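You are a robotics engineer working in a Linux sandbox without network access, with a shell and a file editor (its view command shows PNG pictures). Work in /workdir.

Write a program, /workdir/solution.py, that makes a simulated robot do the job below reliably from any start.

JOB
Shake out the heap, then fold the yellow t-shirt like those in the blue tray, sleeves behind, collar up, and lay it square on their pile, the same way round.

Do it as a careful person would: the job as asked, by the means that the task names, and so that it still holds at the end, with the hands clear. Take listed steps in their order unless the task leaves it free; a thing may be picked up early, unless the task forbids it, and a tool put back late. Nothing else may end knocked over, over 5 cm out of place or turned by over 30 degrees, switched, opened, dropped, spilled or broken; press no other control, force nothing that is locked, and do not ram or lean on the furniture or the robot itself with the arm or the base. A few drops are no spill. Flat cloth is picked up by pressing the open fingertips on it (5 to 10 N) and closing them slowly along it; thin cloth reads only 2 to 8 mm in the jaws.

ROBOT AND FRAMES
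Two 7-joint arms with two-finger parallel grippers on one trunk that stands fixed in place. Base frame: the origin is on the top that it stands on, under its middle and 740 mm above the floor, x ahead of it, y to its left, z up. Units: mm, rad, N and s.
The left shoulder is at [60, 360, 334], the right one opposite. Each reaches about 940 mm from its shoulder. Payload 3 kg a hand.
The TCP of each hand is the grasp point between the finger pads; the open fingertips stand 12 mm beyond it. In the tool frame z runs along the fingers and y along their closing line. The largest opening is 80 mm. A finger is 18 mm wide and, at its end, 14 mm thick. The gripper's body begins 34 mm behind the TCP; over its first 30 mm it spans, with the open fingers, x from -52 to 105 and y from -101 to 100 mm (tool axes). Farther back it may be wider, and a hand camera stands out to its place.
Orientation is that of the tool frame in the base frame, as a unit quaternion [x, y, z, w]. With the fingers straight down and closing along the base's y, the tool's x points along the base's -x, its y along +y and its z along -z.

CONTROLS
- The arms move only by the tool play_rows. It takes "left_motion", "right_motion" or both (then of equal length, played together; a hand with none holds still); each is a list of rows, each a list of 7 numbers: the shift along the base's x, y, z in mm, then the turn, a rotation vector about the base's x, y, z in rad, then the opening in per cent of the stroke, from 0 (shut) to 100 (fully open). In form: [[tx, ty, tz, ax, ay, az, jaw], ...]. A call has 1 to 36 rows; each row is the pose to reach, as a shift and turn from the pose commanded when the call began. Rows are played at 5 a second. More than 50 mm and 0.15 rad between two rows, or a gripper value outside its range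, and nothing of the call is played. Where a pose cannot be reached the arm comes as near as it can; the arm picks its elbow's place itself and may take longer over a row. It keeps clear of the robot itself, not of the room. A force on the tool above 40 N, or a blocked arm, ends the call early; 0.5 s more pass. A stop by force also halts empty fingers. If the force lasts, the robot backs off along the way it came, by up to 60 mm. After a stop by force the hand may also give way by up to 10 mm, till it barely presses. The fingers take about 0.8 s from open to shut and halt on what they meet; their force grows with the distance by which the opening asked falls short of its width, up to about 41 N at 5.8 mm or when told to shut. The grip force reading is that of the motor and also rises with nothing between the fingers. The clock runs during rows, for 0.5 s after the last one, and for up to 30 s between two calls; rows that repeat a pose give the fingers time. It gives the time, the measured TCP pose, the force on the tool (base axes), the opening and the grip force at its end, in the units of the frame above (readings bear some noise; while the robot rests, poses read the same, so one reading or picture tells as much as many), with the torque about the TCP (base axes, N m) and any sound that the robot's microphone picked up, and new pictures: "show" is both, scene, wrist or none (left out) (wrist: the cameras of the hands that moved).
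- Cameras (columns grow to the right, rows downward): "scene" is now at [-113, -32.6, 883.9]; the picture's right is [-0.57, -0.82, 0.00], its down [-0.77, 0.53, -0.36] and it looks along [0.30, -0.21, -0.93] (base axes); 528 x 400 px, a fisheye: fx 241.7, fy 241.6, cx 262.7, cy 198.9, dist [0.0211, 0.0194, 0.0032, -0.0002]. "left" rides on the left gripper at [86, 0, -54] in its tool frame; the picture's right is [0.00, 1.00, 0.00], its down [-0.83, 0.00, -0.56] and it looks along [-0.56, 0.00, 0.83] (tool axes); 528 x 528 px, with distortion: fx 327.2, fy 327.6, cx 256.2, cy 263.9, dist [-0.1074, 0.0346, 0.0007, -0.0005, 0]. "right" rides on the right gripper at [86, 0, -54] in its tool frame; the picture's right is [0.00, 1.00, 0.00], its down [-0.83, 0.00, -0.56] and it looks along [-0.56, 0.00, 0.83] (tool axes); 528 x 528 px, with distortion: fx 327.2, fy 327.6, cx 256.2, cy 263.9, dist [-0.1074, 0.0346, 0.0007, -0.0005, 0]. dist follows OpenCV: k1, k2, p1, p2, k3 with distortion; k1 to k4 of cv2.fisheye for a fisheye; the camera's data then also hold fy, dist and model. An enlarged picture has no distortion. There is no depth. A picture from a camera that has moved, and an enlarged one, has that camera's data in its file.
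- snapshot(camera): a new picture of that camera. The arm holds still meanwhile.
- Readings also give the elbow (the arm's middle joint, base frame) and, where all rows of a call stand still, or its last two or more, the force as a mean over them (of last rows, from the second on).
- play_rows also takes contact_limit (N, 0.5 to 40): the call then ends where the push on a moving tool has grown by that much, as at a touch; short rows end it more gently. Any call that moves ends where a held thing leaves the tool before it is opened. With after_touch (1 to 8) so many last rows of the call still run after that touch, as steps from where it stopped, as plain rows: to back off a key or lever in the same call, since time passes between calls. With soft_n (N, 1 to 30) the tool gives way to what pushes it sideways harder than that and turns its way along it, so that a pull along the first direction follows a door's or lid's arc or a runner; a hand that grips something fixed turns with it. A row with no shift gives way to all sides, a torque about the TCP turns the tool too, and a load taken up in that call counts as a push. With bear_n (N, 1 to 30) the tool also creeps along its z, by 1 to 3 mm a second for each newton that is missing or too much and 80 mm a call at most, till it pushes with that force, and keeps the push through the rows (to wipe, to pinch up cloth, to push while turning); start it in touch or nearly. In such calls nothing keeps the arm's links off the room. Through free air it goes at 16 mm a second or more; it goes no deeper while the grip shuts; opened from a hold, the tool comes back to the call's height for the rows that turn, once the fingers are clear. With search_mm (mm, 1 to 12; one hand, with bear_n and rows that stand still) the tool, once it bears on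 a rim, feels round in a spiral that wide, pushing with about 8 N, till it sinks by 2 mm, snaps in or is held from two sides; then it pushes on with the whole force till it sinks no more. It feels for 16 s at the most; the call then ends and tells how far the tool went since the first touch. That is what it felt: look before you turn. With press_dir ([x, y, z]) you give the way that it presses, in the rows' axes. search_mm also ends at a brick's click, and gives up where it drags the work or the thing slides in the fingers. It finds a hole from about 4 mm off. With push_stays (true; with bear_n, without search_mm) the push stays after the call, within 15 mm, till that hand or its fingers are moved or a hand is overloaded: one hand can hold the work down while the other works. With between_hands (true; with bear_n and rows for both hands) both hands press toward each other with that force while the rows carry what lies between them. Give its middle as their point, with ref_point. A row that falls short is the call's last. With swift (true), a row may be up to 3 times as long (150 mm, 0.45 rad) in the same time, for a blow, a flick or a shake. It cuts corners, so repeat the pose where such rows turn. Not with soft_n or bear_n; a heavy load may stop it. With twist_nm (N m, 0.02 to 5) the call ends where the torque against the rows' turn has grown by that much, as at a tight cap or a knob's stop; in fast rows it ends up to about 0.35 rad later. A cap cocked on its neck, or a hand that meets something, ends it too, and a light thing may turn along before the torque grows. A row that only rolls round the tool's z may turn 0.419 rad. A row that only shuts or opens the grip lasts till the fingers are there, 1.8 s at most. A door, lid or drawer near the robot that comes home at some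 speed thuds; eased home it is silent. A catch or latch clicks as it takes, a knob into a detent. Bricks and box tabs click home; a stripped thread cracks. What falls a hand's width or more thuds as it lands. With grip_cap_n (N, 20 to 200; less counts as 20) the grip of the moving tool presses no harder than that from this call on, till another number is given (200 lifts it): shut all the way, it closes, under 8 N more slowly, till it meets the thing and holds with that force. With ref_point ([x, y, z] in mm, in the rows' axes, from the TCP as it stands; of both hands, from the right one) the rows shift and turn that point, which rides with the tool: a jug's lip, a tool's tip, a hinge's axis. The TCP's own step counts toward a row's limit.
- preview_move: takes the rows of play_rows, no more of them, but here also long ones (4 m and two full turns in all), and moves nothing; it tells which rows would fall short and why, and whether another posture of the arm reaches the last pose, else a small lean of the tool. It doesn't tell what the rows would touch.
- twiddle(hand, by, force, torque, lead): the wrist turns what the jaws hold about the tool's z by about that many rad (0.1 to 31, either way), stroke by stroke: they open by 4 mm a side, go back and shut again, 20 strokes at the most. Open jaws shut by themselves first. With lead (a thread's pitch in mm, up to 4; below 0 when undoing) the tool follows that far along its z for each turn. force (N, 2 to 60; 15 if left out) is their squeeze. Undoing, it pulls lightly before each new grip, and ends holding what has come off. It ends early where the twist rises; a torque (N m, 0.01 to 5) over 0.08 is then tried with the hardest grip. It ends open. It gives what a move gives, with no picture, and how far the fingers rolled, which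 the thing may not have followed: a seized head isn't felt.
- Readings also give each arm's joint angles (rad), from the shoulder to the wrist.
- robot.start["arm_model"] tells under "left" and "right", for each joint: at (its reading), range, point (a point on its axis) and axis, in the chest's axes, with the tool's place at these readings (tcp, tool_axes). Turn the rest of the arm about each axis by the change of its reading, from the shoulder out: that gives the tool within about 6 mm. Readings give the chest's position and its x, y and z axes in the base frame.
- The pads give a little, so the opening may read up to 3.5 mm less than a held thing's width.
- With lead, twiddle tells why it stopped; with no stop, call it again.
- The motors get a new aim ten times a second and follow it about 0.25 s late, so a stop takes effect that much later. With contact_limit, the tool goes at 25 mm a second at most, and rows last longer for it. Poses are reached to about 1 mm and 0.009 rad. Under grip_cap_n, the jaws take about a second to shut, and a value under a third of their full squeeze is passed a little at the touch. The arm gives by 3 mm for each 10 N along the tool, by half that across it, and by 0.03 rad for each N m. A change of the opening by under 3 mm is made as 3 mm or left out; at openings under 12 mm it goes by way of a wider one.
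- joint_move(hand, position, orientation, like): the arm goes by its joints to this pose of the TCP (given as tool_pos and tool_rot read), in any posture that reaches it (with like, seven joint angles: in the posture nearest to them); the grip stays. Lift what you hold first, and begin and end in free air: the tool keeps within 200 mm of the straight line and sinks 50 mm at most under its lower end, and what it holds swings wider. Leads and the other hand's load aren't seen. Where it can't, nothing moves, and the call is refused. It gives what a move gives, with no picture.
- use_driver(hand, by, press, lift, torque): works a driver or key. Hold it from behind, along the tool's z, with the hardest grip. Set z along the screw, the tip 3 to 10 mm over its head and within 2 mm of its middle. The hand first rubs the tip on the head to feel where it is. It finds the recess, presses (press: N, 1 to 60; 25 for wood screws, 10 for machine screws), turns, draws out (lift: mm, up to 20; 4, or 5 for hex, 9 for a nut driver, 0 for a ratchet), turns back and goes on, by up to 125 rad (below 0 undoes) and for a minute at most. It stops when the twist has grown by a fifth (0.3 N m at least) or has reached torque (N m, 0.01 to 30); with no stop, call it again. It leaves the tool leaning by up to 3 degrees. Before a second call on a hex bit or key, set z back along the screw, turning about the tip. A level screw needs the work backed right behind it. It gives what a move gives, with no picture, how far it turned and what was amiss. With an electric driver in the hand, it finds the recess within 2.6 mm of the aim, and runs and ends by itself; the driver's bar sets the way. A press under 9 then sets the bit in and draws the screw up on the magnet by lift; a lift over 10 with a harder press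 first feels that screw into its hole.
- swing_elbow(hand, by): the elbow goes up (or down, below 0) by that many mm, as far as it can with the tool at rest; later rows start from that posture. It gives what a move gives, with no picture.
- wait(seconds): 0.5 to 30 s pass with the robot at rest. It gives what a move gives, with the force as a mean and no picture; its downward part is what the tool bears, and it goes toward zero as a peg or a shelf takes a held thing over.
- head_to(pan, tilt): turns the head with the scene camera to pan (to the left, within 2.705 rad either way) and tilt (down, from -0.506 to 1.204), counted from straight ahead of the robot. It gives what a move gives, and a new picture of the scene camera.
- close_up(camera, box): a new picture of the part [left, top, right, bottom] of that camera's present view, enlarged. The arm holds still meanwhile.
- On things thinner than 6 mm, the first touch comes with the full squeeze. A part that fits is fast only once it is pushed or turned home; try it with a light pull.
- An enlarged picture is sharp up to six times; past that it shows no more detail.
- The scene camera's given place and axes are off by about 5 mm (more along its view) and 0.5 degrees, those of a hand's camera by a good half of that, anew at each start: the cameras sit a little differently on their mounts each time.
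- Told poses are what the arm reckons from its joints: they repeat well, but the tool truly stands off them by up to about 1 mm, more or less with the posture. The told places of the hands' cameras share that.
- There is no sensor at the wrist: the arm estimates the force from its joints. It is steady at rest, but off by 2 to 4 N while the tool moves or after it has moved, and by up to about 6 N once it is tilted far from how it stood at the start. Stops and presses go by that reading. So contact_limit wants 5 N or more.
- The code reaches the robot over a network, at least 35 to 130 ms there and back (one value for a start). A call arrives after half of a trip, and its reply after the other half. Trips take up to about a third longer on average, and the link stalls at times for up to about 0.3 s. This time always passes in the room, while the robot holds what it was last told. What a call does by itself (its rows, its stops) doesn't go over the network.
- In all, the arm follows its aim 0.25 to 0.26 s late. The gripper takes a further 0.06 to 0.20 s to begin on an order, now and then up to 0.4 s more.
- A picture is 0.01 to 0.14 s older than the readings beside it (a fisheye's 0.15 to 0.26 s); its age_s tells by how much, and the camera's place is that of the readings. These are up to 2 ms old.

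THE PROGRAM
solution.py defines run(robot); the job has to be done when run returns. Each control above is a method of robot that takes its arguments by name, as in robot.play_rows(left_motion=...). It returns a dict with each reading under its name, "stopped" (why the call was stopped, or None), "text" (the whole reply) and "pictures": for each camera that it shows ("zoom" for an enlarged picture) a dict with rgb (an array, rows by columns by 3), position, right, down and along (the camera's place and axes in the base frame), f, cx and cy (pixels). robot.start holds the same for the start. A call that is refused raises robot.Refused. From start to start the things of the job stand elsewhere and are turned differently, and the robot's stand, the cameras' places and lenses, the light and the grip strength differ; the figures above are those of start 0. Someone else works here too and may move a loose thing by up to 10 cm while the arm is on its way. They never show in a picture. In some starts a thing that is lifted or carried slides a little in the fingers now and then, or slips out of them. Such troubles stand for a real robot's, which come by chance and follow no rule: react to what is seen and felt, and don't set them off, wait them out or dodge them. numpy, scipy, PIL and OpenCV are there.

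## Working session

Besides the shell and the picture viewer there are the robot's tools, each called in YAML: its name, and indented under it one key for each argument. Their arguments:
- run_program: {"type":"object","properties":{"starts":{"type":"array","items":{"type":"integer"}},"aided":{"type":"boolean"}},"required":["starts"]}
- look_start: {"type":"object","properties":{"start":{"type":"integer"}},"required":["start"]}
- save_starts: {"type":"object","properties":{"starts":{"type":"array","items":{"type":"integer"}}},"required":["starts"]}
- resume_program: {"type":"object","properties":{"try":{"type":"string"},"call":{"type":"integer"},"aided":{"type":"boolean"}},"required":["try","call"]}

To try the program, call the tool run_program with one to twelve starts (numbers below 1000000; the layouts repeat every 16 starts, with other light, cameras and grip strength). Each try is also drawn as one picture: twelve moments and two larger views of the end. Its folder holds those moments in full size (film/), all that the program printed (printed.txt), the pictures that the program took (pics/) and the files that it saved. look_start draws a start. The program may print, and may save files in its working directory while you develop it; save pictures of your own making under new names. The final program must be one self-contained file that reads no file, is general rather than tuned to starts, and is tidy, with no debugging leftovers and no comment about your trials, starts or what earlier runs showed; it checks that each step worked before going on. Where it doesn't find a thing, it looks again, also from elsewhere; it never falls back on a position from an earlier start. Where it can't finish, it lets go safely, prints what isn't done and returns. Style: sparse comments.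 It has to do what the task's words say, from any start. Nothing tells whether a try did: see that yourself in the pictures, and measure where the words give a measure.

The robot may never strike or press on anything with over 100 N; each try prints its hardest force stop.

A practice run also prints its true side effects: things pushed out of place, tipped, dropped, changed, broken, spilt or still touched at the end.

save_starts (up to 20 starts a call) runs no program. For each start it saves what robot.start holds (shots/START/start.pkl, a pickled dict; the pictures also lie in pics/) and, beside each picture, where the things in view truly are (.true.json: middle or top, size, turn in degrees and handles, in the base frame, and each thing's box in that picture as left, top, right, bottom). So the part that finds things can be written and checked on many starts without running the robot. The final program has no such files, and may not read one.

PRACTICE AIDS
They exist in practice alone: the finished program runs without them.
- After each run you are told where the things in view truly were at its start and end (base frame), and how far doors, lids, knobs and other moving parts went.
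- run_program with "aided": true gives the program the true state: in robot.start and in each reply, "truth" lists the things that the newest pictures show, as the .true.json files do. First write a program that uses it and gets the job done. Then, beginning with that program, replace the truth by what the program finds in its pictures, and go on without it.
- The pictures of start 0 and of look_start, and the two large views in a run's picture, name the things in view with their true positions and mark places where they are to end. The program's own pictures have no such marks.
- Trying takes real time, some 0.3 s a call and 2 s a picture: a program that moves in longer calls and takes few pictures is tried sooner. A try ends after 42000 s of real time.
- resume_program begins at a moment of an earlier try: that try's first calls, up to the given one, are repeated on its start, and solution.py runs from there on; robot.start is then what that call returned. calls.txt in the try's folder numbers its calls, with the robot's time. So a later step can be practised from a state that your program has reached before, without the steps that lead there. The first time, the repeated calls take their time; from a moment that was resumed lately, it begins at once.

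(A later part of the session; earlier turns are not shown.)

```bash
cd /workdir; sed -n 521,1036p src/c_job.py
```

```text
        return ray_to(picture, spot), spot

    def catch_tip(self, holder):
        """The free hand takes the lowest tip of the hanging shirt; gives the distance between the grips."""
        arms, catcher = self.arms, OTHER[holder]
        side, hang = SIDE[catcher], HANG[holder]
        for attempt in range(3):
            if attempt:
                arms.move({catcher: [at(arms.place(catcher) + [0, 150 * side, 0], jaw=80)]})
                self.hang_up(holder)
            first, spot = self.sight_tip(catcher, hang)
            arms.move({catcher: [at((spot[0], hang[1] + 165 * side, spot[2] + 15), (-90 * side, -90, 0))]})
            second, spot = self.sight_tip(catcher, vec(spot[0], hang[1]))
            tip = crossing([first, second])
            tip[:2] = hang[:2] + np.clip(tip[:2] - hang[:2], -90, 90)
            note("tip", tip.round()); peek(self, "hang")  #DEV
            turn = (-90 * side, -102, 0)
            arms.move({catcher: [at(tip + [0, 80 * side, 0], turn), at(tip - [0, 4 * side, 0], rows=3), at(jaw=0)]}, EASY)
            self.check_grip(holder)
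            if arms.holds(catcher):
                return np.linalg.norm(arms.place(holder) - arms.place(catcher))
        raise Setback("the lowest tip was not caught")

    def hand_over(self, holder, length):
        catcher = OTHER[holder]
        self.arms.move({catcher: [at((575, 0.4 * length * SIDE[catcher], 520), (-70 * SIDE[catcher], -55, 0))],
                        holder: [at((575, 0.4 * length * SIDE[holder], 470), (-70 * SIDE[holder], -40, 0))]}, 90.0)
        self.check_grip(catcher)
        self.arms.move({holder: [at(jaw=80)]})
        self.hang_up(catcher)
        return catcher

    def shake_out(self, holder):
        """From corner to corner the shirt hangs open; laid down so, it shows a side or its hem."""
        self.stage, self.shirt_at, self.lays = "loose", None, []
        above = vec(self.arms.place(holder)[:2], 500)
        self.hang_up(holder, [at(above, leaning(holder, above, self.arms.aim[holder][3]))])
        length = self.catch_tip(holder)
        for _ in range(4):
            holder = self.hand_over(holder, length)
            length = self.catch_tip(holder)
            note("length", round(length))  #DEV
            if length > 412:
                break
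        half = length / 2 + 6
        self.hold_out(stretched(half))
        s = SIDE[OTHER[holder]]
        outline = [(half, 0, 1), (-half, 0, 1), (0, -285, 2), (-138 * s, -305, 1), (205 * s, -126, 2), (-70 * s, -340, 0.3)]
        places = rank_places(self.table, outline, half, 340, None, next_grip_cost(self.table, ((-half * s, -10), (-110 * s, -280))))
        self.shirt_at = self.lay(places, half, 300).world(0, -150)

    def hold_out(self, paths):
        self.arms.move(paths, BRISK)
        self.check_grip(*HANDS)

    def shake(self, along):
        places = {h: self.arms.aim[h][:3] for h in HANDS}
        strokes = ((45, 45), (-40, -15), (45, 45), (-40, -15), (0, 0), (0, 0))
        self.arms.move({h: [at(places[h] + vec(ahead * along, up)) for ahead, up in strokes] for h in HANDS}, 140.0)
        self.check_grip(*HANDS)
        peek(self, "held")  #DEV

    def lay(self, places, half, depth):
        """Shake the hanging shirt and draw it onto the table so that it trails flat behind the hands."""
        choices = []
        for _, frame, side in places:
            ends = {h: frame.world(half * side * SIDE[h], 0) for h in HANDS}
            yaws, paths = back_to_back(ends), {h: [] for h in HANDS}
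            for hand, (behind, z) in product(HANDS, ((depth + 20, depth + 90), (depth + 40, depth + 35), (depth - 40, depth - 35), (0, 24))):
                place = vec(ends[hand] - behind * frame.along, z)
                paths[hand].append(at(place, leaning(hand, place, yaws[hand], z < 100, 2 * half)))
            choices.append((paths, frame))
        paths, frame = self.arms.pick(choices) or choices[0]
        self.arms.move({h: paths[h][:1] for h in HANDS}, BRISK)
        self.shake(frame.along)
        self.arms.move({h: paths[h][1:] for h in HANDS}, EASY)
        self.check_grip(*HANDS)
        self.release(HANDS, 44)
        self.free_fingers()
        return frame

    def edge_grips(self, blob, part, points):
        """Ways to pinch two points of one edge and hold them out, as (paths, part, pinch, lift); the second keeps low longer."""
        outward = -left_of(unit(points[1] - points[0]))
        if part != "shoulders":
            points = [blob.edge_from(blob.spot_near(corner, 16), outward) for corner in points]
        edges = share_out(*points)
        yaws = back_to_back(edges)
        outward = direction(yaws["left"] + 90) * np.sign(direction(yaws["left"] + 90) @ outward)
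        pinch = Pinch(self.table, edges, outward, yaws, thickness=4 if blob.area > OPEN_AREA else 8)

        def lift(grips, share):
            half = np.linalg.norm(grips["left"] - grips["right"]) / 2
            start = Frame((grips["left"] + grips["right"]) / 2 - 60 * outward, yaws["left"] + 90)
            frames = [start] + [start.towards(Frame(HOLD[:2], 0), share)] * (share > 0)
            places = {h: [vec(frame.world(-half * SIDE[h], 0), 230) for frame in frames] for h in HANDS}
            low = {h: [at(p, leaning(h, p, f.angle - 90 * SIDE[h])) for p, f in zip(places[h], frames)] for h in HANDS}
            return joined(low, stretched(half + 3))

        return [(pinch.then(lift(pinch.grips, share)), part, pinch, partial(lift, share=share)) for share in (0, 0.6)]

    def spread(self, half, held_at):
        """Lay the shirt face down where it can be folded; held_at is the place of the grips along the shirt."""
        chest = HOLD[2] - TIP - abs(MOTIF_AT - held_at)
        picture = self.arms.enlarged(self.scene, vec(HOLD[:2], chest), 200)
        view = View.upright(picture, HOLD, (0, 1), 80, chest - 80, chest + 80)
        facing = np.sum(view.red | view.navy) * view.res**2 > 300
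        note("face", int(np.sum(view.red | view.navy) * 4)); _save("face", picture["rgb"][:, :, ::-1])  #DEV
        places, depth = folding_places(self.table, half, held_at, -1 if facing else 1, self.docks())
        self.shirt_at = self.lay(places, half, depth).world(0, SHIRT_LENGTH / 2 - depth)

    def lay_by(self, part, pinch, lift):
        """Held by its shoulders or hem the shirt trails flat; held by a side, it comes to show one of them."""
        self.shirt_at = None
        self.hold_out(lift(self.pinch(pinch)))
        half = self.arms.aim["left"][1]
        if part != "side":
            return self.spread(half, -70 if part == "shoulders" else 28 - SHIRT_LENGTH)
        outline = [(s * (half + u), v, weight) for s in (1, -1) for u, v, weight in ((20, 20, 2), (60, -150, 1), (30, -310, 2), (0, -420, 0.3))]
        ends = next_grip_cost(self.table, *(((s * half, -10), (s * half, -290)) for s in (1, -1)))
        self.shirt_at = self.lay(rank_places(self.table, outline, half, 440, None, ends), half, 410).world(0, -200)

    def open_up(self, blob):
        """Take the step that brings a loose shirt nearer to lying flat; once it does, begin to fold it."""
        edges = straight_edges(blob) if blob.area > 42000 else []
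        fit = ShirtFit.whole(blob, edges) if blob.area > OPEN_AREA else None
        yoke = ShirtFit.yoke(blob)
        note("shirt area", int(blob.area), blob.shows_motif, fit and "match %.2f short %.0f sleeves %.0f" % (fit.match, fit.shortfalls.max(), fit.sleeves), "yoke %.2f/%.2f" % (yoke.match, yoke.yoke_match), ["%.1f/%d" % (c, np.linalg.norm(a - b)) for c, a, b in edges[:2]]); draw("state", blob, fit)  #DEV
        last = self.lays[-1] if self.lays else None
        if fit and last in ("hem", "shoulders") and not blob.shows_motif and self.misses < 2:
            ease = min(self.relays, 4)
            flat = fit.shortfalls.max() < 13 + 2 * ease and fit.sleeves > 180 - 4 * ease
            clear = self.table.from_tray(fit.frame.world(*np.hsplit(SHIRT[SHIRT_WEIGHTS > 0], 2))).min() > 3
            if flat and clear and self.arms.pick(self.side_folds(fit, -1)) and self.fold_side(fit, 1):
                return
            self.relays += 1
        grips = [(2 + cost, "hem", a, b) if cost < (4.5 if fit else 2.0) else (4 + cost, "side", a, b) for cost, a, b in edges]
        if yoke.match > 0.6 and yoke.yoke_match > 0.7:
            grips.append((0, "shoulders", yoke.edge_near(145, -45), yoke.edge_near(-145, -45)))
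        grips = [(cost + self.awkwardness(a, b) + (part == last) * (4 if part == "side" else 12), part, a, b) for cost, part, a, b in grips]
        grips = sorted((g for g in grips if g[0] < 22), key=lambda g: g[0])[max(self.misses - 1, 0):]
        note("grips", ["%s %.1f" % (g[1], g[0]) for g in grips[:4]])  #DEV
        stuck = blob.area < 1.05 * OPEN_AREA and (last in ("hem", "shoulders") or len(self.lays) > 2)
        if stuck or len(self.lays) > 7:
            grips = [g for g in grips if g[1] == "shoulders" != last and len(self.lays) < 9]
        choice = self.get_set([choice for _, part, *ends in grips[:4] for choice in self.edge_grips(blob, part, ends)])
        if not choice:
            self.shirt_at = None
            return self.shake_out(self.take_up(blob, self.misses + len(self.lays)))
        _, part, pinch, lift = choice
        draw("edge", blob, None, pinch.grips.values())  #DEV
        self.lay_by(part, pinch, lift)
        self.lays.append(part)
        note("laid", part)  #DEV

    def awkwardness(self, a, b):
        points = np.array([a, b])
        crowding = np.maximum(70 - self.table.from_tray(points), 0) / 20 + np.maximum(-self.table.room(points), 0) / 10
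        return two_hand_cost([(a, b, 0)]) / 2500 + crowding.sum()

    # Folding

    def folds(self, points, outward, creases, heights, slides, **grip):
        """Ways to fold two edge points over creases that lie that far along outward, ending at those heights.

        The cloth may first be drawn outward by one of the slides, which come with their costs.
        """
        points, apart = np.array(points), left_of(outward) @ (points[0] - points[1])
        mirrored = points - 2 * (points @ outward - creases)[:, None] * outward

        def arcs(grips, share, yaws, slide):
            paths = {hand: [] for hand in HANDS}
            for hand, k in zip(HANDS, share):
                arm = max(grips[hand] @ outward - creases[k], 15)
                hinge = grips[hand] - (grips[hand] @ outward - creases[k] - slide) * outward
                top = max(0.65 * arm, 26) + TIP + 4
                arc = [(0.75 * arm, 0.7 * top + 5), (0, top), (-0.75 * arm, max(0.7 * top + 5, heights[k] + 3)), (-arm, heights[k])]
                for along, z in [(arm - 3, 45)] * (slide > 0) + arc:
                    place = vec(hinge + along * outward, z)
                    paths[hand].append(at(place, leaning(hand, place, yaws[hand], along > 0 or z < 50, abs(apart)), rows=2))
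            return paths

        def effort(choice):
            share, slide = choice
            return slides[slide] + sum(pair_cost(*p[share]) for p in (points, mirrored + slide * outward))

        choices = []
        for share, slide in sorted(product(([0, 1], [1, 0]), slides), key=effort)[:6]:
            yaws = back_to_back({"left": (share[1] - share[0]) * apart * left_of(outward), "right": np.zeros(2)})
            pinch = Pinch(self.table, dict(zip(HANDS, points[share])), outward, yaws, **grip)
            arc = partial(arcs, share=share, yaws=yaws, slide=slide)
            paths = pinch.then(arc(pinch.grips))
            away = {hand: [at(path[-1][:3] + vec(-25 * outward, z)) for z in (0, 75)] for hand, path in paths.items()}
            choices.append((joined(paths, away), pinch, arc, slide))
        note("effort", int(min(map(effort, product(([0, 1], [1, 0]), slides)))), "slide", choices[0][3])  #DEV
        return choices

    def turn_over(self, fold, outward, stage):
        _, pinch, arc, _ = fold
        grips = self.pinch(pinch)
        self.stage = stage
        self.arms.move(arc(grips), EASY)
        self.check_grip(*HANDS)
        self.release(HANDS, 40, -25 * outward)

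    def side_folds(self, fit, side):
        frame, blob = fit.frame, fit.blob
        outward = side * frame.across
        points = [blob.edge_from(blob.spot_near(frame.world(side * u, v), 17), outward) for u, v in ((420, -85), (260, -520))]
        draw("side", blob, fit, points) if side < 0 else 0  #DEV
        crease = frame.origin @ outward + self.pile_size[0] / 2
        return self.folds(points, outward, [crease - 1, crease + 2], [23 if side > 0 else 28, 22], {0: 0})

    def fold_side(self, fit, side):
        """Fold one side with its sleeve over the back, if the hands reach."""
        fold = self.get_set(self.side_folds(fit, side))
        if fold:
            self.frame, self.shirt_at = fit.frame, fit.frame.world(0, -SHIRT_LENGTH / 2)
            self.turn_over(fold, side * fit.frame.across, "half" if side > 0 else "strip")
        return bool(fold)

    def fold_second_side(self, blob):
        fit = ShirtFit(blob, [self.frame])
        u, v = fit.outline.T
        folded = u[(blob.normals @ fit.frame.across > 0.7) & (u > 0)] - self.pile_size[0] / 2
        intact = fit.shortfalls[SHIRT[:, 0] < 60].max()
        note("half", folded.min().round(), np.median(folded).round(), folded.max().round(), "intact", intact.round(), "v", v.min().round(), v.max().round(), fit.frame.origin.round() - self.frame.origin.round(), round(wrap(fit.frame.angle - self.frame.angle)))  #DEV
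        if not len(folded) or np.median(folded) < -24 or folded.max() > 22 or intact > 28:
            draw("badhalf", blob, fit)  #DEV
            return False
        return self.fold_side(fit, -1)

    def neat(self, blob, size, wanted, slack):
        """Whether folded cloth is square and has the wanted size; each new beginning makes the test milder."""
        ease = min(self.refolds, 3)
        return np.all(np.abs(size - wanted) < np.add(slack, 2 * ease)) and blob.area > (0.82 - 0.01 * ease) * size.prod()

    def fold_across(self, strip):
        """Fold the collar end over onto the hem end."""
        width, length = self.pile_size
        frame, size = strip.box(self.frame.angle)
        points = [strip.edge_from(frame.world(s * (width / 2 - 24), 0), frame.along) for s in (-1, 1)]
        note("strip", size.round(), round(strip.area / size.prod(), 2)); profile(strip, self.frame); draw("strip", strip, marks=points)  #DEV
        if not self.neat(strip, size, (width + 7, SHIRT_LENGTH + 8), (17, 26)):
            return False
        crease = frame.world(0, size[1] / 2 - length - 27) @ frame.along
        shirt, docks = Frame(frame.world(0, size[1] / 2), frame.angle)[None], self.docks()
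        slides = {s: (cross_fold_cost(self.table, shirt, s) + docks.stacking_cost(parcel_from(shirt, s)))[0] for s in SLIDES}
        fold = self.get_set(self.folds(points, frame.along, [crease] * 2, [32] * 2, slides, width=42, over=1, thickness=7))
        if not fold:
            return self.draw_strip(strip, frame)
        self.shifts = 0
        self.turn_over(fold, frame.along, "parcel")
        self.shirt_at = parcel_from(shirt[0], fold[-1]).origin
        return True

    def draw_strip(self, strip, frame):
        """Draw the strip along by its hem, so that its collar end comes within reach."""
        edges = share_out(*(strip.edge_from(frame.world(u, 0), -frame.along) for u in (-70, 70)))
        pinch = Pinch(self.table, edges, -frame.along, back_to_back(edges), over=8, tilt=8, thickness=7)
        choices = []
        for distance in (110, 80, 50):
            ends = {h: vec(grip - distance * frame.along, 26) for h, grip in pinch.grips.items()}
            pull = {h: [at(vec(pinch.grips[h], 30)), at(end, leaning(h, end, back_to_back(edges)[h], True, pinch.apart))] for h, end in ends.items()}
            if min(self.table.room(end[:2]) for end in ends.values()) > 25:
                choices.append((pinch.then(pull), pull))
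        choice = self.get_set(choices)
        if choice:
            self.pinch(pinch)
            self.arms.move(choice[1], 30.0)
            self.release(HANDS, 40, -25 * frame.along)
        return bool(choice)

    # Stacking

    def stack(self, blob):
        """Lay the folded shirt on the pile, or first make one of the moves that bring both within reach of both hands."""
        if not blob.shows_motif:
            return False
        parcel, size = blob.box(blob.motif_heading())
        self.porthole = parcel.local(blob.porthole())
        note("parcel", size.round(), round(blob.area / size.prod(), 2), self.porthole.round(), "at", parcel.origin.round(), round(wrap(parcel.angle)), len(blob.motif) * 4); draw("parcel", blob)  #DEV
        if not self.neat(blob, size, self.pile_size + [7, 5], (18, 22)) or abs(self.porthole[0]) > 18:
            return False
        self.hull_area = blob.hull() and blob.hull().area  #DEV
        docks = self.docks()
        costs = docks.costs_for(parcel[None])[:, 0]
        moves = [(costs[~docks.moved].min() - SLIDING * self.shifts**2, "lay", self.tray)]
        moves += [(costs[k], "slide", docks.frames[k]) for k in unlike_best(docks.frames, costs + 1e9 * ~docks.moved, 3)]
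        moves += [(cost, "park", park) for cost, park in parking_places(self.table, docks, parcel)]
        moves = sorted(((cost + 3000 * sum(alike(place, f, 45) for f in self.failed), move, place) for cost, move, place in moves),
                       key=lambda move: move[0])
        note("plans", [(int(c), m, *f.origin.astype(int).tolist(), int(wrap(f.angle))) for c, m, f in moves[:4]])  #DEV
        for _, move, place in (m for m in moves if m[0] < moves[0][0] + 12000):
            on_pile = self.tray.carried(Frame(self.pile.world(0, -9), self.pile.angle), place)
            goal, level = (place, 0) if move == "park" else (on_pile, self.pile_top + 5)
            choice = (self.arms.pick if move == "slide" else self.get_set)(self.carries(blob, parcel, size, goal, level))
            if not choice:
                continue
            note("move", move, place.origin.round(), round(wrap(place.angle)))  #DEV
            self.shifts += 1
            self.failed.append(place)
            if move == "slide":
                self.slide_tray(place)
            else:
                self.carry(choice, parcel, goal, level)
                self.shirt_at = goal.origin
            self.failed.pop()
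            return True
        raise Setback("the folded shirt cannot be brought to the pile")

    def docks(self):
        return Docks(self.table, self.tray, self.tray_size)

    def carries(self, blob, parcel, size, goal, level):
        """Ways to lift the folded shirt by the corners of its fold and to lay it down, collar end first, at that height."""
        depth = size[1] - BITE + 3
        passes = min(self.table.from_tray(parcel.towards(goal, share).world(0, 50 * share)) for share in np.linspace(0, 1, 9))
        high = depth + 30 + (self.pile_top + 20) * bool(level or passes < 130)

        def way(grips, yaws, turn):
            end = Frame(goal.origin, parcel.angle + turn)
            marks = [(parcel, 0.08 * depth, 0.4 * depth), (parcel, 0.25 * depth, depth + 20)]
            for share in np.linspace(0, 1, 2 + int(abs(turn) / 20)):
                behind = 0.25 * depth + share * (0.75 * depth + 15)
                marks.append((Frame(parcel.towards(end, share).origin, parcel.angle + share * turn), behind, high))
            marks += [(end, depth - 15, level + depth + 5), (end, 0.45 * depth, level + 0.62 * depth + TIP), (end, 0, level + 40)]
            paths = {hand: [] for hand in HANDS}
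            for hand, (frame, behind, z) in product(HANDS, marks):
                place = vec(frame.world(*parcel.local(grips[hand]) + [0, behind]), z)
                paths[hand].append(at(place, leaning(hand, place, yaws[hand] + frame.angle - parcel.angle, z < level + 100, size[0] - 2 * CORNER)))
            return paths

        choices = []
        for side in sorted((1, -1), key=lambda s: corner_cost(parcel, s, TAKING) + corner_cost(goal, s, LAYING)):
            edges = {h: blob.edge_from(parcel.world(side * SIDE[h] * (size[0] / 2 - CORNER), 0), -parcel.along) for h in HANDS}
            before, after = (wrap(f.angle + 90 + 90 * side) for f in (parcel, goal))
            yaws = {h: before - 90 * SIDE[h] for h in HANDS}
            pinch = Pinch(self.table, edges, -parcel.along, yaws, BITE, 3, 18, 12)
            if max(abs(before), abs(after)) < 115:
                carry = partial(way, yaws=yaws, turn=after - before)
                choices.append((pinch.then(carry(pinch.grips)), pinch, carry))
        return choices

    def carry(self, choice, parcel, goal, level):
        arms, (_, pinch, way) = self.arms, choice
        paths = way(self.pinch(pinch))
        if min(map(arms.gap, HANDS)) < 4.5 - 0.5 * self.misses:
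            self.release(HANDS, BITE + 10, -BITE / 2 * parcel.along)
            raise Setback("the hands did not get all layers of the folded shirt")
        for part, step, slack in ((slice(2), 35.0, DETOUR), (slice(2, -3), EASY, DETOUR), (slice(-3, None), 30.0, 15)):
            arms.move({h: paths[h][part] for h in HANDS}, step, slack)
            self.check_grip(*HANDS)
            peek(self, "carry", point=(arms.place("left") + arms.place("right")) * [.5, .5, 0.3], half=200) if step > 35 or step < 35 else 0  #DEV
        if level:
            self.stage, self.stackings = "stacked", self.stackings + 1
        ends = {h: paths[h][-1][:3] - vec((BITE / 2 - 2) * goal.along, 0) for h in HANDS}
        arms.move({h: [at(end, jaw=BITE + 10, rows=5), at(), at(end + 35 * UP, rows=2)] for h, end in ends.items()}, EASY)
        if level:
            arms.move({h: [at(end + vec(4 * goal.along, 35), jaw=10, rows=3), at(end + vec(4 * goal.along, -6), rows=3)] for h, end in ends.items()}, EASY)
            with suppress(ForceStop):
                arms.move({h: [at(rows=8)] for h in HANDS}, EASY, bear_n=6, press_dir=[0, 0, -1])
        arms.move({h: [at(end + 40 * UP, rows=2), at(hover(h, end, level + 140))] for h, end in ends.items()}, EASY)

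    def slide_tray(self, goal):
        """Take the tray by its rim and slide it to another place, or as far towards it as one grip allows."""
        arms, choices = self.arms, []
        grips = sorted(rim_grips(self.tray, self.tray_size, goal), key=lambda option: option[0])
        for count, (cost, hand, way) in [*product((9, 7), grips[:3]), *product((5, 3), grips[:5])]:
            path = [at(vec(f.origin, drop_to_tips((0, 30, 0), 0) + 5), (f.angle, 30, 0)) for f in way[:count]]
            down = [at(path[0][:3] + 130 * UP, path[0][3:6], 20), at(path[0][:3] + 20 * UP)]
            choices.append(({hand: down + path, OTHER[hand]: [self.waiting(OTHER[hand])]}, hand, cost))
        choice = self.get_set(choices)
        if choice is None:
            raise Setback("the tray's rim is out of reach")
        paths, hand, cost = choice
        note("slide tray", hand, int(cost), paths[hand][2][:4].round(), paths[hand][-1][:4].round(), _S["pile"])  #DEV
        arms.move({hand: paths[hand][1:2]}, BRISK)
        arms.move({hand: paths[hand][2:3]}, SLOW, contact_limit=12)
        arms.move({hand: [at(jaw=0), at()]}, EASY)
        note("rim", arms.gap(hand))  #DEV
        if not arms.holds(hand):
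            raise Setback("the tray's rim was missed")
        grip, self.slid = Frame(arms.aim[hand][:2], arms.aim[hand][3]), True
        try:
            arms.move({hand: paths[hand][3:]}, 25.0)
        finally:
            self.place_tray(grip.carried(self.tray, Frame(arms.aim[hand][:2], arms.aim[hand][3])))
        note("rim", arms.gap(hand)); peek(self, "tray", point=vec(goal.origin, 20), half=250)  #DEV
        arms.move({hand: [at(jaw=16), at(), at(paths[hand][-1][:3] + 40 * UP, rows=2), at(paths[hand][-1][:3] + 130 * UP)]}, EASY)

    def bring_tray(self, goal):
        """Slide the tray to a place, and see that it stands there."""
        for attempt in range(6):
            self.follow_tray()
            note("tray off", goal.local(self.tray.origin).round(), round(wrap(self.tray.angle - goal.angle), 1), _S["pile"])  #DEV
            if alike(self.tray, goal, 14 + 4 * min(attempt + 2 * self.misses, 5)):
                return
            self.slide_tray(goal)
        raise Setback("the tray could not be slid to its place")

    def make_room(self):
        """Have the tray stand where it leaves room for the open shirt; tells whether it had to be moved."""
        goal = self.aside[-1] if self.aside else self.home
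        if alike(self.tray, goal, 40):
            return False
        for stage in self.aside[:-1] if alike(self.tray, self.home, 40) else ():
            self.slide_tray(stage)
        self.bring_tray(goal)
        if self.aside:
            self.table.open_annex(self.top_view())
            note("annex", self.table.annex); keep("scene", self.scene)  #DEV
        return True

    def lies_square(self):
        """Whether the pile has grown by a shirt that lies within its edges, the same way round."""
        blob = self.follow_tray()
        height = self.motif_height(blob) if blob.shows_motif else self.pile_top
        note("final height", height, truth_final()); draw("final", blob, marks=[self.pile.world(u * 94, v * 114) for u in (1, -1) for v in (1, -1)])  #DEV
        if height is None and self.misses < 2:
            raise Setback("the pile could not be measured")
        if height is not None and not 8 < height - self.pile_top < 60:
            return False
        outline = self.pile.local(blob.view.lifted(blob.outline, self.pile_top + 25))
        beyond = np.array([-outline.min(0), outline.max(0)]) - self.pile_size / 2
        off = self.pile.local(blob.view.lifted(blob.porthole(), self.pile_top + 35)) - self.porthole
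        skew = wrap(blob.motif_heading() - self.pile.angle)
        note("FINAL beyond", beyond.round().tolist(), "off", off.round(), "skew", round(skew), "hull", blob.hull() and blob.hull().area, self.hull_area)  #DEV
        return np.all(np.abs(beyond) < 23) and np.all(np.abs(beyond.sum(0) - 5) < 25) and np.all(np.abs(off) < 22) and abs(skew) < 11

    def check_stack(self):
        if not alike(self.tray, self.home, 14):
            self.bring_tray(self.home)
        square = self.lies_square()
        self.shirt_at = self.spot_shirt(self.overview())
        peek(self, "final", point=vec(self.pile.origin, 40), half=170); note("square", square); square or final_hook(self)  #DEV
        if self.shirt_at is not None:
            self.stage, self.lays = "loose", ["fold"]
        else:
            self.stage = "done" if square else "askew"

    def take_off(self):
        """Take a shirt that lies askew off the pile, to begin again."""
        self.make_room()
        self.shake_out(self.press_up(vec(self.pile.origin, self.pile_top + 70), 62))

    # The whole job

    def let_go(self):
        """Put down whatever is held, on the free top, and lift the hands clear."""
        arms = self.arms
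        holding = [h for h in HANDS if arms.holds(h) and arms.place(h)[2] > 150]
        try:
            if holding:
                holder, other = holding[0], OTHER[holding[0]]
                arms.move({other: [at(jaw=80)]})
                arms.move({other: [self.waiting(other)]})
                spot = self.table.roomiest(holder)
                arms.move({holder: [at(vec(spot, 560), (-60 * SIDE[holder], -20, 0)), at(vec(spot, 110), (-60 * SIDE[holder], 0, 0))]}, BRISK)
        except Setback as why:
            print("Could not put the shirt down:", why)
        for step in (lambda h: at(arms.place(h) + 4 * UP, jaw=50), lambda h: at(vec(arms.place(h)[:2], max(arms.place(h)[2], 120)))):
            for hand in HANDS:
                with suppress(Setback):
                    arms.move({hand: [step(hand)]}, EASY)
        with suppress(Setback):
            self.stand_by()
        self.shirt_at = None

    def advance(self):
        """Look at the shirt and take the next step; one that is not as the last step should have left it is opened up again."""
        if self.table is None:
            self.survey()
        if self.stage == "stacked":
            return self.check_stack()
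        if self.stage == "askew":
            return self.take_off()
        if self.stage != "parcel":
            self.make_room()
        elif (pile := self.follow_tray()).shows_motif:
            self.note_pile(pile)
        blob = self.see_shirt(*{"parcel": (450, 12), "strip": (620, 6)}.get(self.stage, ()))
        step = {"half": self.fold_second_side, "strip": self.fold_across, "parcel": self.stack}.get(self.stage)
        if step and not (self.misses < 3 and step(blob)):
            note("REJECTED", self.stage); rejected_hook(self)  #DEV
            self.stage, self.lays, self.refolds, step = "loose", ["fold"], self.refolds + 1, None
        if not step and not self.make_room():
            self.open_up(blob)

    def give_up(self):
        problem = "does not lie square" if self.stage in ("askew", "stacked") else "is not folded"
        print(f"Not done: the shirt {problem} on the pile.")
        try:
            if self.home and not alike(self.tray, self.home, 14):
                self.bring_tray(self.home)
        except Setback as why:
            print("Not done: the tray is not back in its place;", why)
        self.let_go()


def run(robot):
    job = Job(robot)
    for _ in range(50):
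        try:
            job.advance()
            job.misses = 0
        except Setback as why:
            print("Trying again:", why)
            note("SETBACK", why); setback_hook(job)  #DEV
            job.misses += 1
            job.let_go()
        if job.stage == "done":
            return
        if job.misses > 7 or job.stage == "askew" and job.stackings > 3:
            break
    job.give_up()
```

```bash
cd /workdir; cat dev/l.sh; ls -d runs/028* tries/028* 2>/dev/null | head -20; ls; cat src/d_dev.py
```

```text
#!/bin/sh
for d in "$@"; do echo "== $d"; grep -v ' mv \| draw \| peek \| start \| pick 0\| top \| edges\| tip \|snag [lr][a-z]* 0.0\| rim 2\| place \| tray \[' /workdir/runs/$d/log.txt | sed 's/^\[\([0-9]*\) [0-9]*s\]/\1:/; s/ \[([0-9]*, -*[0-9]*, 35,.*//; s/ \[([0-9]*, -*[0-9]*, 14,.*//; s/(.err.*//;s/shirt area/A/; s/SETBACK/SB/; s/the force on the tool passed.*/FORCE/; s/TEXT play_rows None \([lr]\)[a-z]* hand out of reach, approached as far as the arm can: row [0-9]* /\1 /; s/TEXT preview_move None \([lr]\)[a-z]* hand would fall short: [^(]*/PV \1 /' | cut -c1-${W:-170} | tail -${N:-60} | tr '\n' '|' | tr -s ' '; echo; done
runs/028_start101
runs/028_start102
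runs/028_start105
runs/028_start106
runs/028_start107
runs/028_start109
runs/028_start110
runs/028_start95
runs/028_start96
runs/028_start97
runs/028_start98
runs/028_start99
__pycache__
dev
pics
runs
shots
solution.py
src
src_018
src_019
src_021
src_025
src_025b
src_027
src_028
start0
view


# ---- development harness ----
import os, time, traceback, pickle
_LOG = open("log.txt", "w"); _T0 = time.time(); _S = {"n": 0, "truth": None, "clock": 0, "calls": 0, "setbacks": 0}
class _Quit(Exception): pass
def note(*a): print("[%d %.0fs]" % (_S["calls"], _S["clock"]), *a, file=_LOG, flush=True)
def _brief(t): return " ".join("%s=%s" % (k[:4], str(np.array(t[k]).astype(int).tolist()).replace(" ", "")) for k in ("centre", "corners", "own_corners", "neck", "top_z") if k in t)
def _save(tag, im):
    _S["n"] += 1; cv2.imwrite("d%02d_%s.png" % (_S["n"], tag), im)
def draw(tag, blob, fit=None, marks=(), upright=False):
    if blob is None: return
    v = blob.view
    if not upright:
        c = (blob.outline.min(0) + blob.outline.max(0)) / 2; h = max(np.ptp(blob.outline, axis=0).max() / 2 + 30, 170)
        v = View.level(v.picture, c, (h, h), v.origin[2], h / 200)
    o = np.clip(v.rgb, 0, 255).astype(np.uint8)[:, :, ::-1].copy(); o[~v.seen] //= 2
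    px = lambda q: tuple(((q - v.low) / v.res).astype(int).tolist())
    for q in blob.outline[::3]: cv2.circle(o, px(q), 0, (255, 255, 255), -1)
    if fit is not None:
        for q, m in zip(fit.frame.world(SHIRT[:, :1], SHIRT[:, 1:]), 1.0 * (fit.shortfalls < 13)): cv2.circle(o, px(q), 1, (0, int(255 * m), int(255 * (1 - m))), -1)
    for q in marks: cv2.circle(o, px(q), 3, (255, 0, 255), -1)
    _save(tag, np.ascontiguousarray(o[::-1] if upright else np.rot90(o)[:, ::-1]))
    t = _S["truth"] or {}
    note("draw", _S["n"], tag, _brief(t))
def peek(job, tag, camera=None, point=None, half=300):
    a = job.arms
    if camera: _save(tag, a.picture(camera)["rgb"][:, :, ::-1]); return
    if point is None:
        hs = [h for h in HANDS if a.aim[h][6] == 0] or HANDS
        point = np.mean([a.place(h) for h in hs], 0); point[2] = max(point[2] - 120, 0)
    _save(tag, a.enlarged(job.scene, point, half)["rgb"][:, :, ::-1])
    t = _S["truth"] or {}
    note("peek", _S["n"], tag, _brief(t), _S.get("pile"))
def profile(blob, frame):
    q = frame.local(blob.outline)
    note("profile", [(int(b[:, 0].min()), int(b[:, 0].max())) for b in (q[np.abs(q[:, 1] - v) < 12] for v in (-40, -100, -170, -240, -310, -390)) if len(b)], "v", int(q[:, 1].min()), int(q[:, 1].max()))
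def keep(tag, picture):
    p = dict(picture); p["rgb"] = cv2.imencode(".jpg", np.asarray(p["rgb"]), [1, 93])[1]
    pickle.dump(p, open("k%03d_%s.pkl" % (_S["calls"], tag), "wb"))
def _top():
    p = [q for q in _S.get("pile") or [] if q[2] > 28]
    return Frame(p[0][:2], p[0][3] + 90) if p else None
def truth_pile(frame):
    t = _top(); return t and ("err", t.local(frame.origin).round(), round(wrap(frame.angle - t.angle), 1))
def truth_final():
    t, s = _top(), _S["truth"]
    return t and s and ("TRUE centre %s corners %s neck %s top %s piles %s" % (t.local(np.array(s["centre"][:2])).round(), t.local(np.array(s["corners"])[:, :2]).astype(int).tolist(), t.local(np.array(s["neck"][:2])).round(), s["top_z"], _S["pile"]))
def rejected_hook(job):
    _S["rejects"] = _S.get("rejects", 0) + 1
    if _S["rejects"] > LIMITS["rejects"]: raise _Quit()
def final_hook(job):
    _S["finals"] = _S.get("finals", 0) + 1
    if _S["finals"] > LIMITS.get("finals", 9): raise _Quit()
def setback_hook(job):
    _S["setbacks"] += 1
    if job.scene is not None: peek(job, "setback", half=400)
    if _S["setbacks"] > LIMITS["setbacks"]: raise _Quit()
def _elbow(h, r):
    e = (np.array(r[h + "_elbow"][:2]) - SHOULDER[h]) * [1, SIDE[h]]
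    return "(%d,%d)" % ((e[1] - e[0]) / 2**.5, e[1])
class _Proxy:
    def __init__(s, robot): s.r = robot; s.start = robot.start; s.Refused = robot.Refused; s.see(robot.start)
    def see(s, r):
        for t in r.get("truth") or []:
            if t["name"] == "yellow t-shirt": _S["truth"] = t
        _S["pile"] = [(*map(int, t["centre"]), int(t["yaw"])) for t in r.get("truth") or [] if "yaw" in t and t["name"] != "yellow t-shirt"] or _S.get("pile")
        _S["clock"] = r.get("clock", _S["clock"])
    def __getattr__(s, name):
        def f(**k):
            if _S["clock"] > LIMITS["clock"] or time.time() - _T0 > LIMITS["real"]: raise _Quit()
            try: r = getattr(s.r, name)(**k)
            except s.Refused as e: note("REFUSED", name, e); raise
            _S["calls"] += 1; s.see(r)
            extra = [l for l in r.get("text", "").split("\n") if l and not l.startswith(("left_", "right_", "clock", "chest", "head pan", "left joints", "right joints", "pictures", "truth", "stops so far", "taken", "stopped in")) and "times; it has" not in l]
            extra = [l for l in extra if not l.startswith(("played", "every row")) and "hardest press" not in l]
            if extra or r.get("stopped"): note("  TEXT", name, r.get("stopped"), " | ".join(extra)[:400])
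            if name in ("play_rows", "joint_move", "swing_elbow"):
                note("  mv %.0f" % (time.time() - _T0), *["%s %s F%s g%.1f q%s e%s" % (h[0], np.round(r[h + "_tool_pos"]).astype(int).tolist(), np.round(r[h + "_ft_force"]).astype(int).tolist(), r[h + "_finger_gap"], np.round(r[h + "_joint angles"], 1).tolist(), _elbow(h, r)) for h in HANDS if h + "_motion" in k or k.get("hand") == h])
            return r
        return f
_run = run
def run(robot):
    try: start = int(os.getcwd().split("start")[-1].split("_")[0])
    except ValueError: start = -1
    number = int(os.path.basename(os.getcwd())[:3]) if os.path.basename(os.getcwd())[:3].isdigit() else 0
    v = VARIANTS.get("run%d" % number, VARIANTS.get(start, {})); P.update(v); note("start", start, v, time.strftime("%H:%M:%S"))
    try: globals().get("dev_main", _run)(_Proxy(robot)); note("END")
    except _Quit: note("QUIT"); print("quit")
    except Exception: note(traceback.format_exc()); print("EXC")
```

```bash
cd /workdir; grep -h "preview_move" runs/028*/log.txt | cut -c1-420 | awk 'NR%9==1' | head -14; echo; grep -c preview_move runs/028*/log.txt; echo; grep -n -B9 -A8 SETBACK runs/028_start107/log.txt | cut -c1-260 | tail -24
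```

```text
[79 116s]   TEXT preview_move None left hand would fall short: row 9, 10 (row 9: the arm would meet the other arm; short by 26.0 mm and 0.035 rad; another posture of the arm reaches the last pose) | right hand would fall short: row 11, 12, 13, 14, 15, 16 (row 11: the arm would meet the other arm; short by 48.0 mm and 0.175 rad; another posture of the arm reaches the last pose)
[136 195s]   TEXT preview_move None left hand would fall short: row 11 (row 11: the arm would meet the other arm; short by 26.0 mm and 0.035 rad; another posture of the arm reaches the last pose) | right hand would fall short: row 12, 13, 14, 15 (row 12: the arm would meet the other arm; short by 9.0 mm and 0.035 rad; another posture of the arm reaches the last pose)
[79 105s]   TEXT preview_move None left hand would fall short: row 9, 10, 11, 12 (row 9: the arm would meet the other arm; short by 23.0 mm and 0.052 rad; another posture of the arm reaches the last pose)
[265 363s]   TEXT preview_move None left hand would fall short: row 13, 16, 31 (row 13: the arm would meet the other arm; short by 24.0 mm and 0.052 rad; another posture of the arm reaches the last pose)
[60 81s]   TEXT preview_move None left hand would fall short: row 10, 11 (row 10: the arm would meet the other arm; short by 11.0 mm and 0.017 rad; another posture of the arm reaches the last pose)
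[100 143s]   TEXT preview_move None left hand would fall short: row 11, 12, 13, 14, 15, 16 (row 11: the arm would meet the other arm; short by 42.0 mm and 0.035 rad; another posture of the arm reaches the last pose)
[156 218s]   TEXT preview_move None left hand would fall short: row 21, 22, 23 (row 21: the arm would meet the other arm; short by 81.0 mm and 0.297 rad; another posture of the arm reaches the last pose)
[168 252s]   TEXT preview_move None left hand would fall short: row 9 (row 9: the arm can't take that pose from this posture; short by 6.0 mm and 0.0 rad; another posture of the arm reaches the last pose) | right hand would fall short: row 19, 20, 21, 22 (row 19: the arm is stretched; short by 31.0 mm and 0.017 rad; no clear posture reaches the last pose from here)
[200 303s]   TEXT preview_move None right hand would fall short: row 15, 16 (row 15: the arm is stretched; short by 20.0 mm and 0.052 rad; no clear posture reaches the last pose from here)
[409 614s]   TEXT preview_move None left hand would fall short: row 24 (row 24: the arm would meet the other arm; short by 39.0 mm and 0.0 rad; another posture of the arm reaches the last pose)

runs/028_start101/log.txt:6
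runs/028_start102/log.txt:8
runs/028_start105/log.txt:2
runs/028_start106/log.txt:2
runs/028_start107/log.txt:14
runs/028_start109/log.txt:2
runs/028_start110/log.txt:11
runs/028_start95/log.txt:0
runs/028_start96/log.txt:0
runs/028_start97/log.txt:12
runs/028_start98/log.txt:26
runs/028_start99/log.txt:4

174-[140 204s]   mv 4325 l [333, 217, 76] F[1, 0, -1] g58.0 q[-1.5, -0.1, 1.8, 3.1, -0.5, -0.1, 0.6] e(-98,-67) r [483, 174, 138] F[-1, 1, 0] g57.5 q[0.6, 0.7, 0.3, 1.6, -0.1, 0.9, -1.9] e(-261,-169)
175-[141 204s]   TEXT play_rows None left hand out of reach, approached as far as the arm can: row 1 (row 1: the arm would meet the robot's body; short by 36.0 mm and 0.0 rad)
176-[141 204s]   mv 4327 l [333, 217, 76] F[2, 0, 0] g58.0 q[-1.5, -0.1, 1.8, 3.1, -0.5, -0.1, 0.6] e(-98,-67) r [483, 175, 139] F[-1, 0, 0] g57.5 q[0.6, 0.7, 0.3, 1.6, -0.1, 0.9, -1.9] e(-262,-169)
177-[142 205s]   TEXT play_rows None left hand out of reach, approached as far as the arm can: row 1 (row 1: the arm would meet the robot's body; short by 36.0 mm and 0.0 rad)
178-[142 205s]   mv 4330 l [333, 217, 76] F[1, 0, -1] g58.0 q[-1.5, -0.1, 1.8, 3.1, -0.5, -0.1, 0.6] e(-98,-67) r [483, 175, 139] F[-1, 0, 0] g57.5 q[0.6, 0.7, 0.3, 1.6, -0.1, 0.9, -1.9] e(-262,-169)
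179-[143 206s]   TEXT play_rows None left hand out of reach, approached as far as the arm can: row 1 (row 1: the arm would meet the robot's body; short by 36.0 mm and 0.0 rad)
180-[143 206s]   mv 4332 l [333, 217, 76] F[1, 0, -1] g58.0 q[-1.5, -0.1, 1.8, 3.1, -0.5, -0.1, 0.6] e(-98,-67) r [484, 175, 140] F[-1, 1, 0] g57.5 q[0.6, 0.7, 0.3, 1.6, -0.1, 0.9, -1.9] e(-261,-169)
181-[144 207s]   TEXT play_rows None left hand out of reach, approached as far as the arm can: row 1 (row 1: the arm would meet the robot's body; short by 36.0 mm and 0.0 rad)
182-[144 207s]   mv 4334 l [333, 217, 76] F[1, 0, 0] g58.0 q[-1.5, -0.1, 1.8, 3.1, -0.5, -0.1, 0.6] e(-98,-67) r [483, 174, 140] F[-1, 0, 0] g57.5 q[0.6, 0.7, 0.3, 1.6, -0.1, 0.9, -1.9] e(-261,-168)
183:[144 207s] SETBACK a pose was out of reach
184-[145 207s] peek 19 setback cent=[384,107,14] corn=[[259,54,10],[449,-15,20],[500,169,17],[318,216,4]] own_=[[400,8,19],[314,38,7],[350,117,5],[364,61,12]] neck=[359,-5,2] top_=35 [(392, -452, 35, -44), (396, -442, 14, -46)]
185-[146 208s]   TEXT play_rows None left hand out of reach, approached as far as the arm can: row 1 (row 1: the arm would meet the robot's body; short by 3.0 mm and 0.0 rad)
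186-[146 208s]   mv 4340 l [333, 217, 76] F[1, 0, 0] g50.0 q[-1.5, -0.1, 1.8, 3.1, -0.5, -0.1, 0.6] e(-98,-67)
187-[147 209s]   mv 4345 r [483, 174, 144] F[-1, 1, 0] g49.6 q[0.6, 0.7, 0.3, 1.6, -0.1, 1.0, -1.9] e(-260,-168)
188-[148 210s]   TEXT play_rows None left hand out of reach, approached as far as the arm can: row 1 (row 1: the arm would meet the robot's body; short by 44.0 mm and 0.0 rad)
189-[148 210s]   mv 4347 l [333, 217, 76] F[1, 0, 0] g50.0 q[-1.5, -0.1, 1.8, 3.1, -0.5, -0.1, 0.6] e(-98,-67)
190-[149 211s]   mv 4349 r [483, 174, 144] F[-1, 1, 0] g49.6 q[0.6, 0.7, 0.3, 1.6, -0.1, 1.0, -1.9] e(-260,-168)
191-[150 212s]   TEXT play_rows None left hand out of reach, approached as far as the arm can: row 1 (row 1: the arm would meet the robot's body; short by 50.0 mm and 0.035 rad)
```

```bash
cd /workdir; sed -n 150,174p runs/028_start107/log.txt | cut -c1-250; echo ...; sed -n 191,215p runs/028_start107/log.txt | cut -c1-200
```

```text
[124 182s]   mv 3599 l [425, 124, 110] F[1, -1, 0] g46.6 q[0.6, 0.2, -0.1, 2.5, 0.6, 0.7, -1.4] e(-130,-70) r [464, -31, 109] F[-1, 2, 0] g48.9 q[0.3, 0.4, 0.3, 2.2, 0.2, 0.8, -1.4] e(-185,-82)
[125 182s] set 0 of 1 False
[125 182s] move park [380. 110.] -108
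[126 184s]   mv 3624 l [425, 124, 26] F[2, -2, 1] g46.6 q[0.5, 0.4, 0.0, 2.4, 0.7, 0.5, -1.5] e(-195,-98) r [465, -31, 26] F[-1, 1, 0] g48.9 q[0.3, 0.6, 0.3, 2.1, 0.2, 0.7, -1.4] e(-228,-99)
[127 187s]   mv 3738 l [411, 121, 20] F[-1, 0, 10] g17.0 q[0.5, 0.4, 0.1, 2.5, 0.7, 0.5, -1.5] e(-195,-100) r [452, -34, 20] F[3, 2, 5] g18.5 q[0.3, 0.6, 0.3, 2.2, 0.2, 0.6, -1.4] e(-226,-99)
[128 188s]   mv 3801 l [411, 122, 25] F[2, -1, 1] g6.9 q[0.5, 0.4, 0.1, 2.5, 0.7, 0.5, -1.5] e(-191,-98) r [450, -34, 25] F[-1, 2, 1] g7.3 q[0.3, 0.6, 0.3, 2.2, 0.2, 0.7, -1.4] e(-224,-97)
[128 188s] gaps [6.9, 7.3]
[129 190s]   mv 3888 l [356, 108, 202] F[2, -1, -1] g6.7 q[0.7, -0.3, 0.0, 2.8, 0.3, 0.5, -0.9] e(14,7) r [394, -44, 202] F[-1, 0, -1] g7.1 q[0.3, -0.1, 0.4, 2.6, 0.3, 0.6, -1.3] e(-57,-46)
[130 193s]   mv 4013 l [265, 8, 213] F[1, -2, 0] g6.5 q[0.4, -0.4, 0.7, 2.7, 0.2, 0.6, 0.6] e(26,-32) r [415, -34, 213] F[-2, 0, 0] g7.1 q[0.3, 0.0, 0.4, 2.4, 0.2, 0.9, -2.2] e(-89,-56)
[131 193s] peek 17 carry cent=[341,-19,122] corn=[[252,-33,39],[409,-90,50],[431,-31,180],[254,14,194]] own_=[[385,-37,18],[304,-7,26],[310,12,127],[333,-15,72]] neck=[338,-46,10] top_=226 [(392, -452, 35, -44), (396, -442, 14, -46)]
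[132 196s]   mv 4170 l [326, 196, 39] F[2, -1, 1] g6.5 q[-1.9, -0.3, 2.4, 3.0, -0.6, -0.3, 0.8] e(-167,-130) r [477, 154, 41] F[0, 1, 0] g7.1 q[0.6, 0.8, 0.3, 1.7, -0.1, 0.8, -2.0] e(-283,-181)
[133 196s] peek 18 carry cent=[383,105,16] corn=[[259,54,11],[450,-15,21],[493,154,18],[315,202,21]] own_=[[401,8,19],[313,38,7],[350,117,5],[364,61,13]] neck=[360,-5,2] top_=55 [(392, -452, 35, -44), (396, -442, 14, -46)]
[134 199s]   mv 4309 l [333, 217, 76] F[1, 0, -1] g58.0 q[-1.5, -0.1, 1.8, 3.1, -0.5, -0.1, 0.6] e(-97,-66) r [484, 174, 74] F[0, 0, -1] g57.5 q[0.6, 0.8, 0.3, 1.6, -0.1, 0.8, -1.9] e(-282,-183)
[135 200s]   TEXT play_rows None left hand out of reach, approached as far as the arm can: row 2 (row 2: the arm would meet the robot's body; short by 4.0 mm and 0.0 rad)
[135 200s]   mv 4312 l [333, 217, 76] F[1, 0, 0] g58.0 q[-1.5, -0.1, 1.8, 3.1, -0.5, -0.1, 0.6] e(-98,-67) r [483, 175, 81] F[0, 1, 0] g57.5 q[0.6, 0.8, 0.3, 1.6, -0.1, 0.8, -1.9] e(-279,-183)
[136 201s]   TEXT play_rows None left hand out of reach, approached as far as the arm can: row 1 (row 1: the arm would meet the robot's body; short by 38.0 mm and 0.0 rad)
[136 201s]   mv 4315 l [333, 217, 76] F[1, 0, 0] g58.0 q[-1.5, -0.1, 1.8, 3.1, -0.5, -0.1, 0.6] e(-98,-67) r [483, 174, 110] F[-1, 0, 0] g57.5 q[0.6, 0.7, 0.3, 1.6, -0.1, 0.9, -1.9] e(-270,-175)
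[137 201s]   TEXT play_rows None left hand out of reach, approached as far as the arm can: row 1 (row 1: the arm would meet the robot's body; short by 36.0 mm and 0.0 rad)
[137 201s]   mv 4318 l [333, 217, 76] F[1, 0, 0] g58.0 q[-1.5, -0.1, 1.8, 3.1, -0.5, -0.1, 0.6] e(-98,-67) r [483, 175, 125] F[0, 0, 0] g57.5 q[0.6, 0.7, 0.3, 1.6, -0.1, 0.9, -1.9] e(-266,-173)
[138 202s]   TEXT play_rows None left hand out of reach, approached as far as the arm can: row 1 (row 1: the arm would meet the robot's body; short by 36.0 mm and 0.0 rad)
[138 202s]   mv 4320 l [333, 217, 76] F[1, 0, 0] g58.0 q[-1.5, -0.1, 1.8, 3.1, -0.5, -0.1, 0.6] e(-98,-67) r [484, 175, 132] F[0, 0, -1] g57.5 q[0.6, 0.7, 0.3, 1.6, -0.1, 0.9, -1.9] e(-264,-170)
[139 203s]   TEXT play_rows None left hand out of reach, approached as far as the arm can: row 1 (row 1: the arm would meet the robot's body; short by 36.0 mm and 0.0 rad)
[139 203s]   mv 4322 l [333, 217, 76] F[1, 0, 0] g58.0 q[-1.5, -0.1, 1.8, 3.1, -0.5, -0.1, 0.6] e(-98,-67) r [483, 175, 136] F[-1, 1, -1] g57.5 q[0.6, 0.7, 0.3, 1.6, -0.1, 0.9, -1.9] e(-262,-169)
[140 204s]   TEXT play_rows None left hand out of reach, approached as far as the arm can: row 1 (row 1: the arm would meet the robot's body; short by 36.0 mm and 0.0 rad)
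[140 204s]   mv 4325 l [333, 217, 76] F[1, 0, -1] g58.0 q[-1.5, -0.1, 1.8, 3.1, -0.5, -0.1, 0.6] e(-98,-67) r [483, 174, 138] F[-1, 1, 0] g57.5 q[0.6, 0.7, 0.3, 1.6, -0.1, 0.9, -1.9] e(-261,-169)
...
[150 212s]   TEXT play_rows None left hand out of reach, approached as far as the arm can: row 1 (row 1: the arm would meet the robot's body; short by 50.0 mm and 0.035 rad)
[150 212s]   mv 4353 l [333, 217, 76] F[0, 0, 0] g50.0 q[-1.5, -0.1, 1.8, 3.1, -0.5, -0.1, 0.6] e(-98,-67) r [487, 102, 173] F[-2, 1, 0] g49.6 q[0.5, 0.5, 0.3, 1.9, 0.0, 0.8, -1.8] e(-209,-124)
[151 213s]   TEXT play_rows None left hand out of reach, approached as far as the arm can: row 1 (row 1: the arm would meet the robot's body; short by 100.0 mm and 0.07 rad)
[151 213s]   mv 4355 l [333, 217, 76] F[0, -1, 1] g50.0 q[-1.5, -0.1, 1.9, 3.1, -0.5, -0.1, 0.6] e(-99,-68) r [492, 31, 204] F[-1, 1, 0] g49.6 q[0.5, 0.3, 0.3, 2.1, 0.1, 0.8, -1.6] e(-159,-90)
[152 215s]   mv 4361 r [520, -401, 380] F[0, 1, 0] g49.6 q[-0.1, -0.3, -0.0, 2.3, -0.0, 1.2, -0.6] e(9,0)
[153 219s]   mv 4372 l [520, 400, 380] F[1, 0, 0] g50.0 q[-0.1, -0.3, 0.0, 2.3, 0.0, 1.2, -0.6] e(7,-1)
[153 219s] JUMPED []
[154 220s]   mv 4375 l [520, 400, 380] F[2, 0, 0] g50.0 q[-0.1, -0.3, 0.0, 2.3, 0.0, 1.2, -0.6] e(7,-1) r [442, -472, 348] F[-1, 1, 2] g49.6 q[-0.2, -0.2, -0.0, 2.2, -0.0, 1.5, 0.0] e(-2,5)
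[155 220s] tray [ 385. -455.] 45 [229. 289.] moved [ 0. -0.] 0.0
[155 220s] pile [ 390. -455.] 46 [184. 223.] 1 ('err', array([ 0., -4.]), -0.4)
[156 221s]   mv 4382 l [520, 400, 381] F[2, 0, 0] g50.0 q[-0.1, -0.3, 0.0, 2.3, 0.0, 1.2, -0.6] e(7,-1) r [520, -400, 380] F[0, 0, -1] g49.6 q[-0.1, -0.3, -0.0, 2.3, -0.0, 1.2, -0.6] e(8,0)
[158 224s]   mv 4391 l [520, 401, 380] F[2, -1, 0] g50.0 q[-0.1, -0.3, 0.0, 2.3, 0.0, 1.2, -0.6] e(7,-1) r [370, 103, 377] F[0, 1, -2] g49.6 q[0.4, 0.2, 0.6, 1.7, -0.1, 1.5, 0.1] e(-135,-96)
[159 226s]   mv 4395 r [371, 104, 377] F[0, 0, -1] g49.6 q[1.0, 0.2, 0.0, 1.7, -0.0, 1.5, 0.0] e(-130,-110)
[160 226s] parcel [209. 229.] 0.87 [-11. -34.] at [383.  95.] -103 3012
[160 226s] draw 20 parcel cent=[384,107,14] corn=[[259,54,10],[449,-15,20],[500,169,17],[318,216,4]] own_=[[400,8,19],[314,38,7],[350,117,5],[364,61,12]] neck=[359,-5,2] top_=35
[160 226s] REJECTED parcel
[160 226s] shirt area 41680 True None yoke 0.37/0.55 []
[160 226s] draw 21 state cent=[384,107,14] corn=[[259,54,10],[449,-15,20],[500,169,17],[318,216,4]] own_=[[400,8,19],[314,38,7],[350,117,5],[364,61,12]] neck=[359,-5,2] top_=35
[160 226s] grips []
[160 226s] set NONE of 0
[162 228s]   mv 4403 l [520, 400, 380] F[2, -1, -1] g50.0 q[-0.1, -0.3, 0.0, 2.3, 0.0, 1.2, -0.6] e(9,-1) r [492, 162, 110] F[0, 0, 0] g39.5 q[0.8, 0.7, 0.1, 1.6, -0.1, 0.9, -1.2] e(-267,-193)
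[163 228s] set 0 of 5 False
[164 229s]   mv 4459 l [520, 400, 380] F[2, 0, -1] g50.0 q[-0.1, -0.3, 0.0, 2.3, 0.0, 1.2, -0.6] e(7,-1) r [492, 162, 22] F[0, 0, 2] g39.5 q[0.8, 0.9, 0.1, 1.6, -0.1, 0.8, -1.2] e(-294,-212)
[165 232s]   mv 4628 r [482, 156, 20] F[1, 2, 5] g12.4 q[0.8, 0.8, 0.1, 1.6, -0.1, 0.7, -1.2] e(-290,-209)
[166 233s]   mv 4690 r [480, 155, 23] F[-1, 0, 0] g6.3 q[0.8, 0.8, 0.1, 1.6, -0.1, 0.7, -1.2] e(-289,-209)
```

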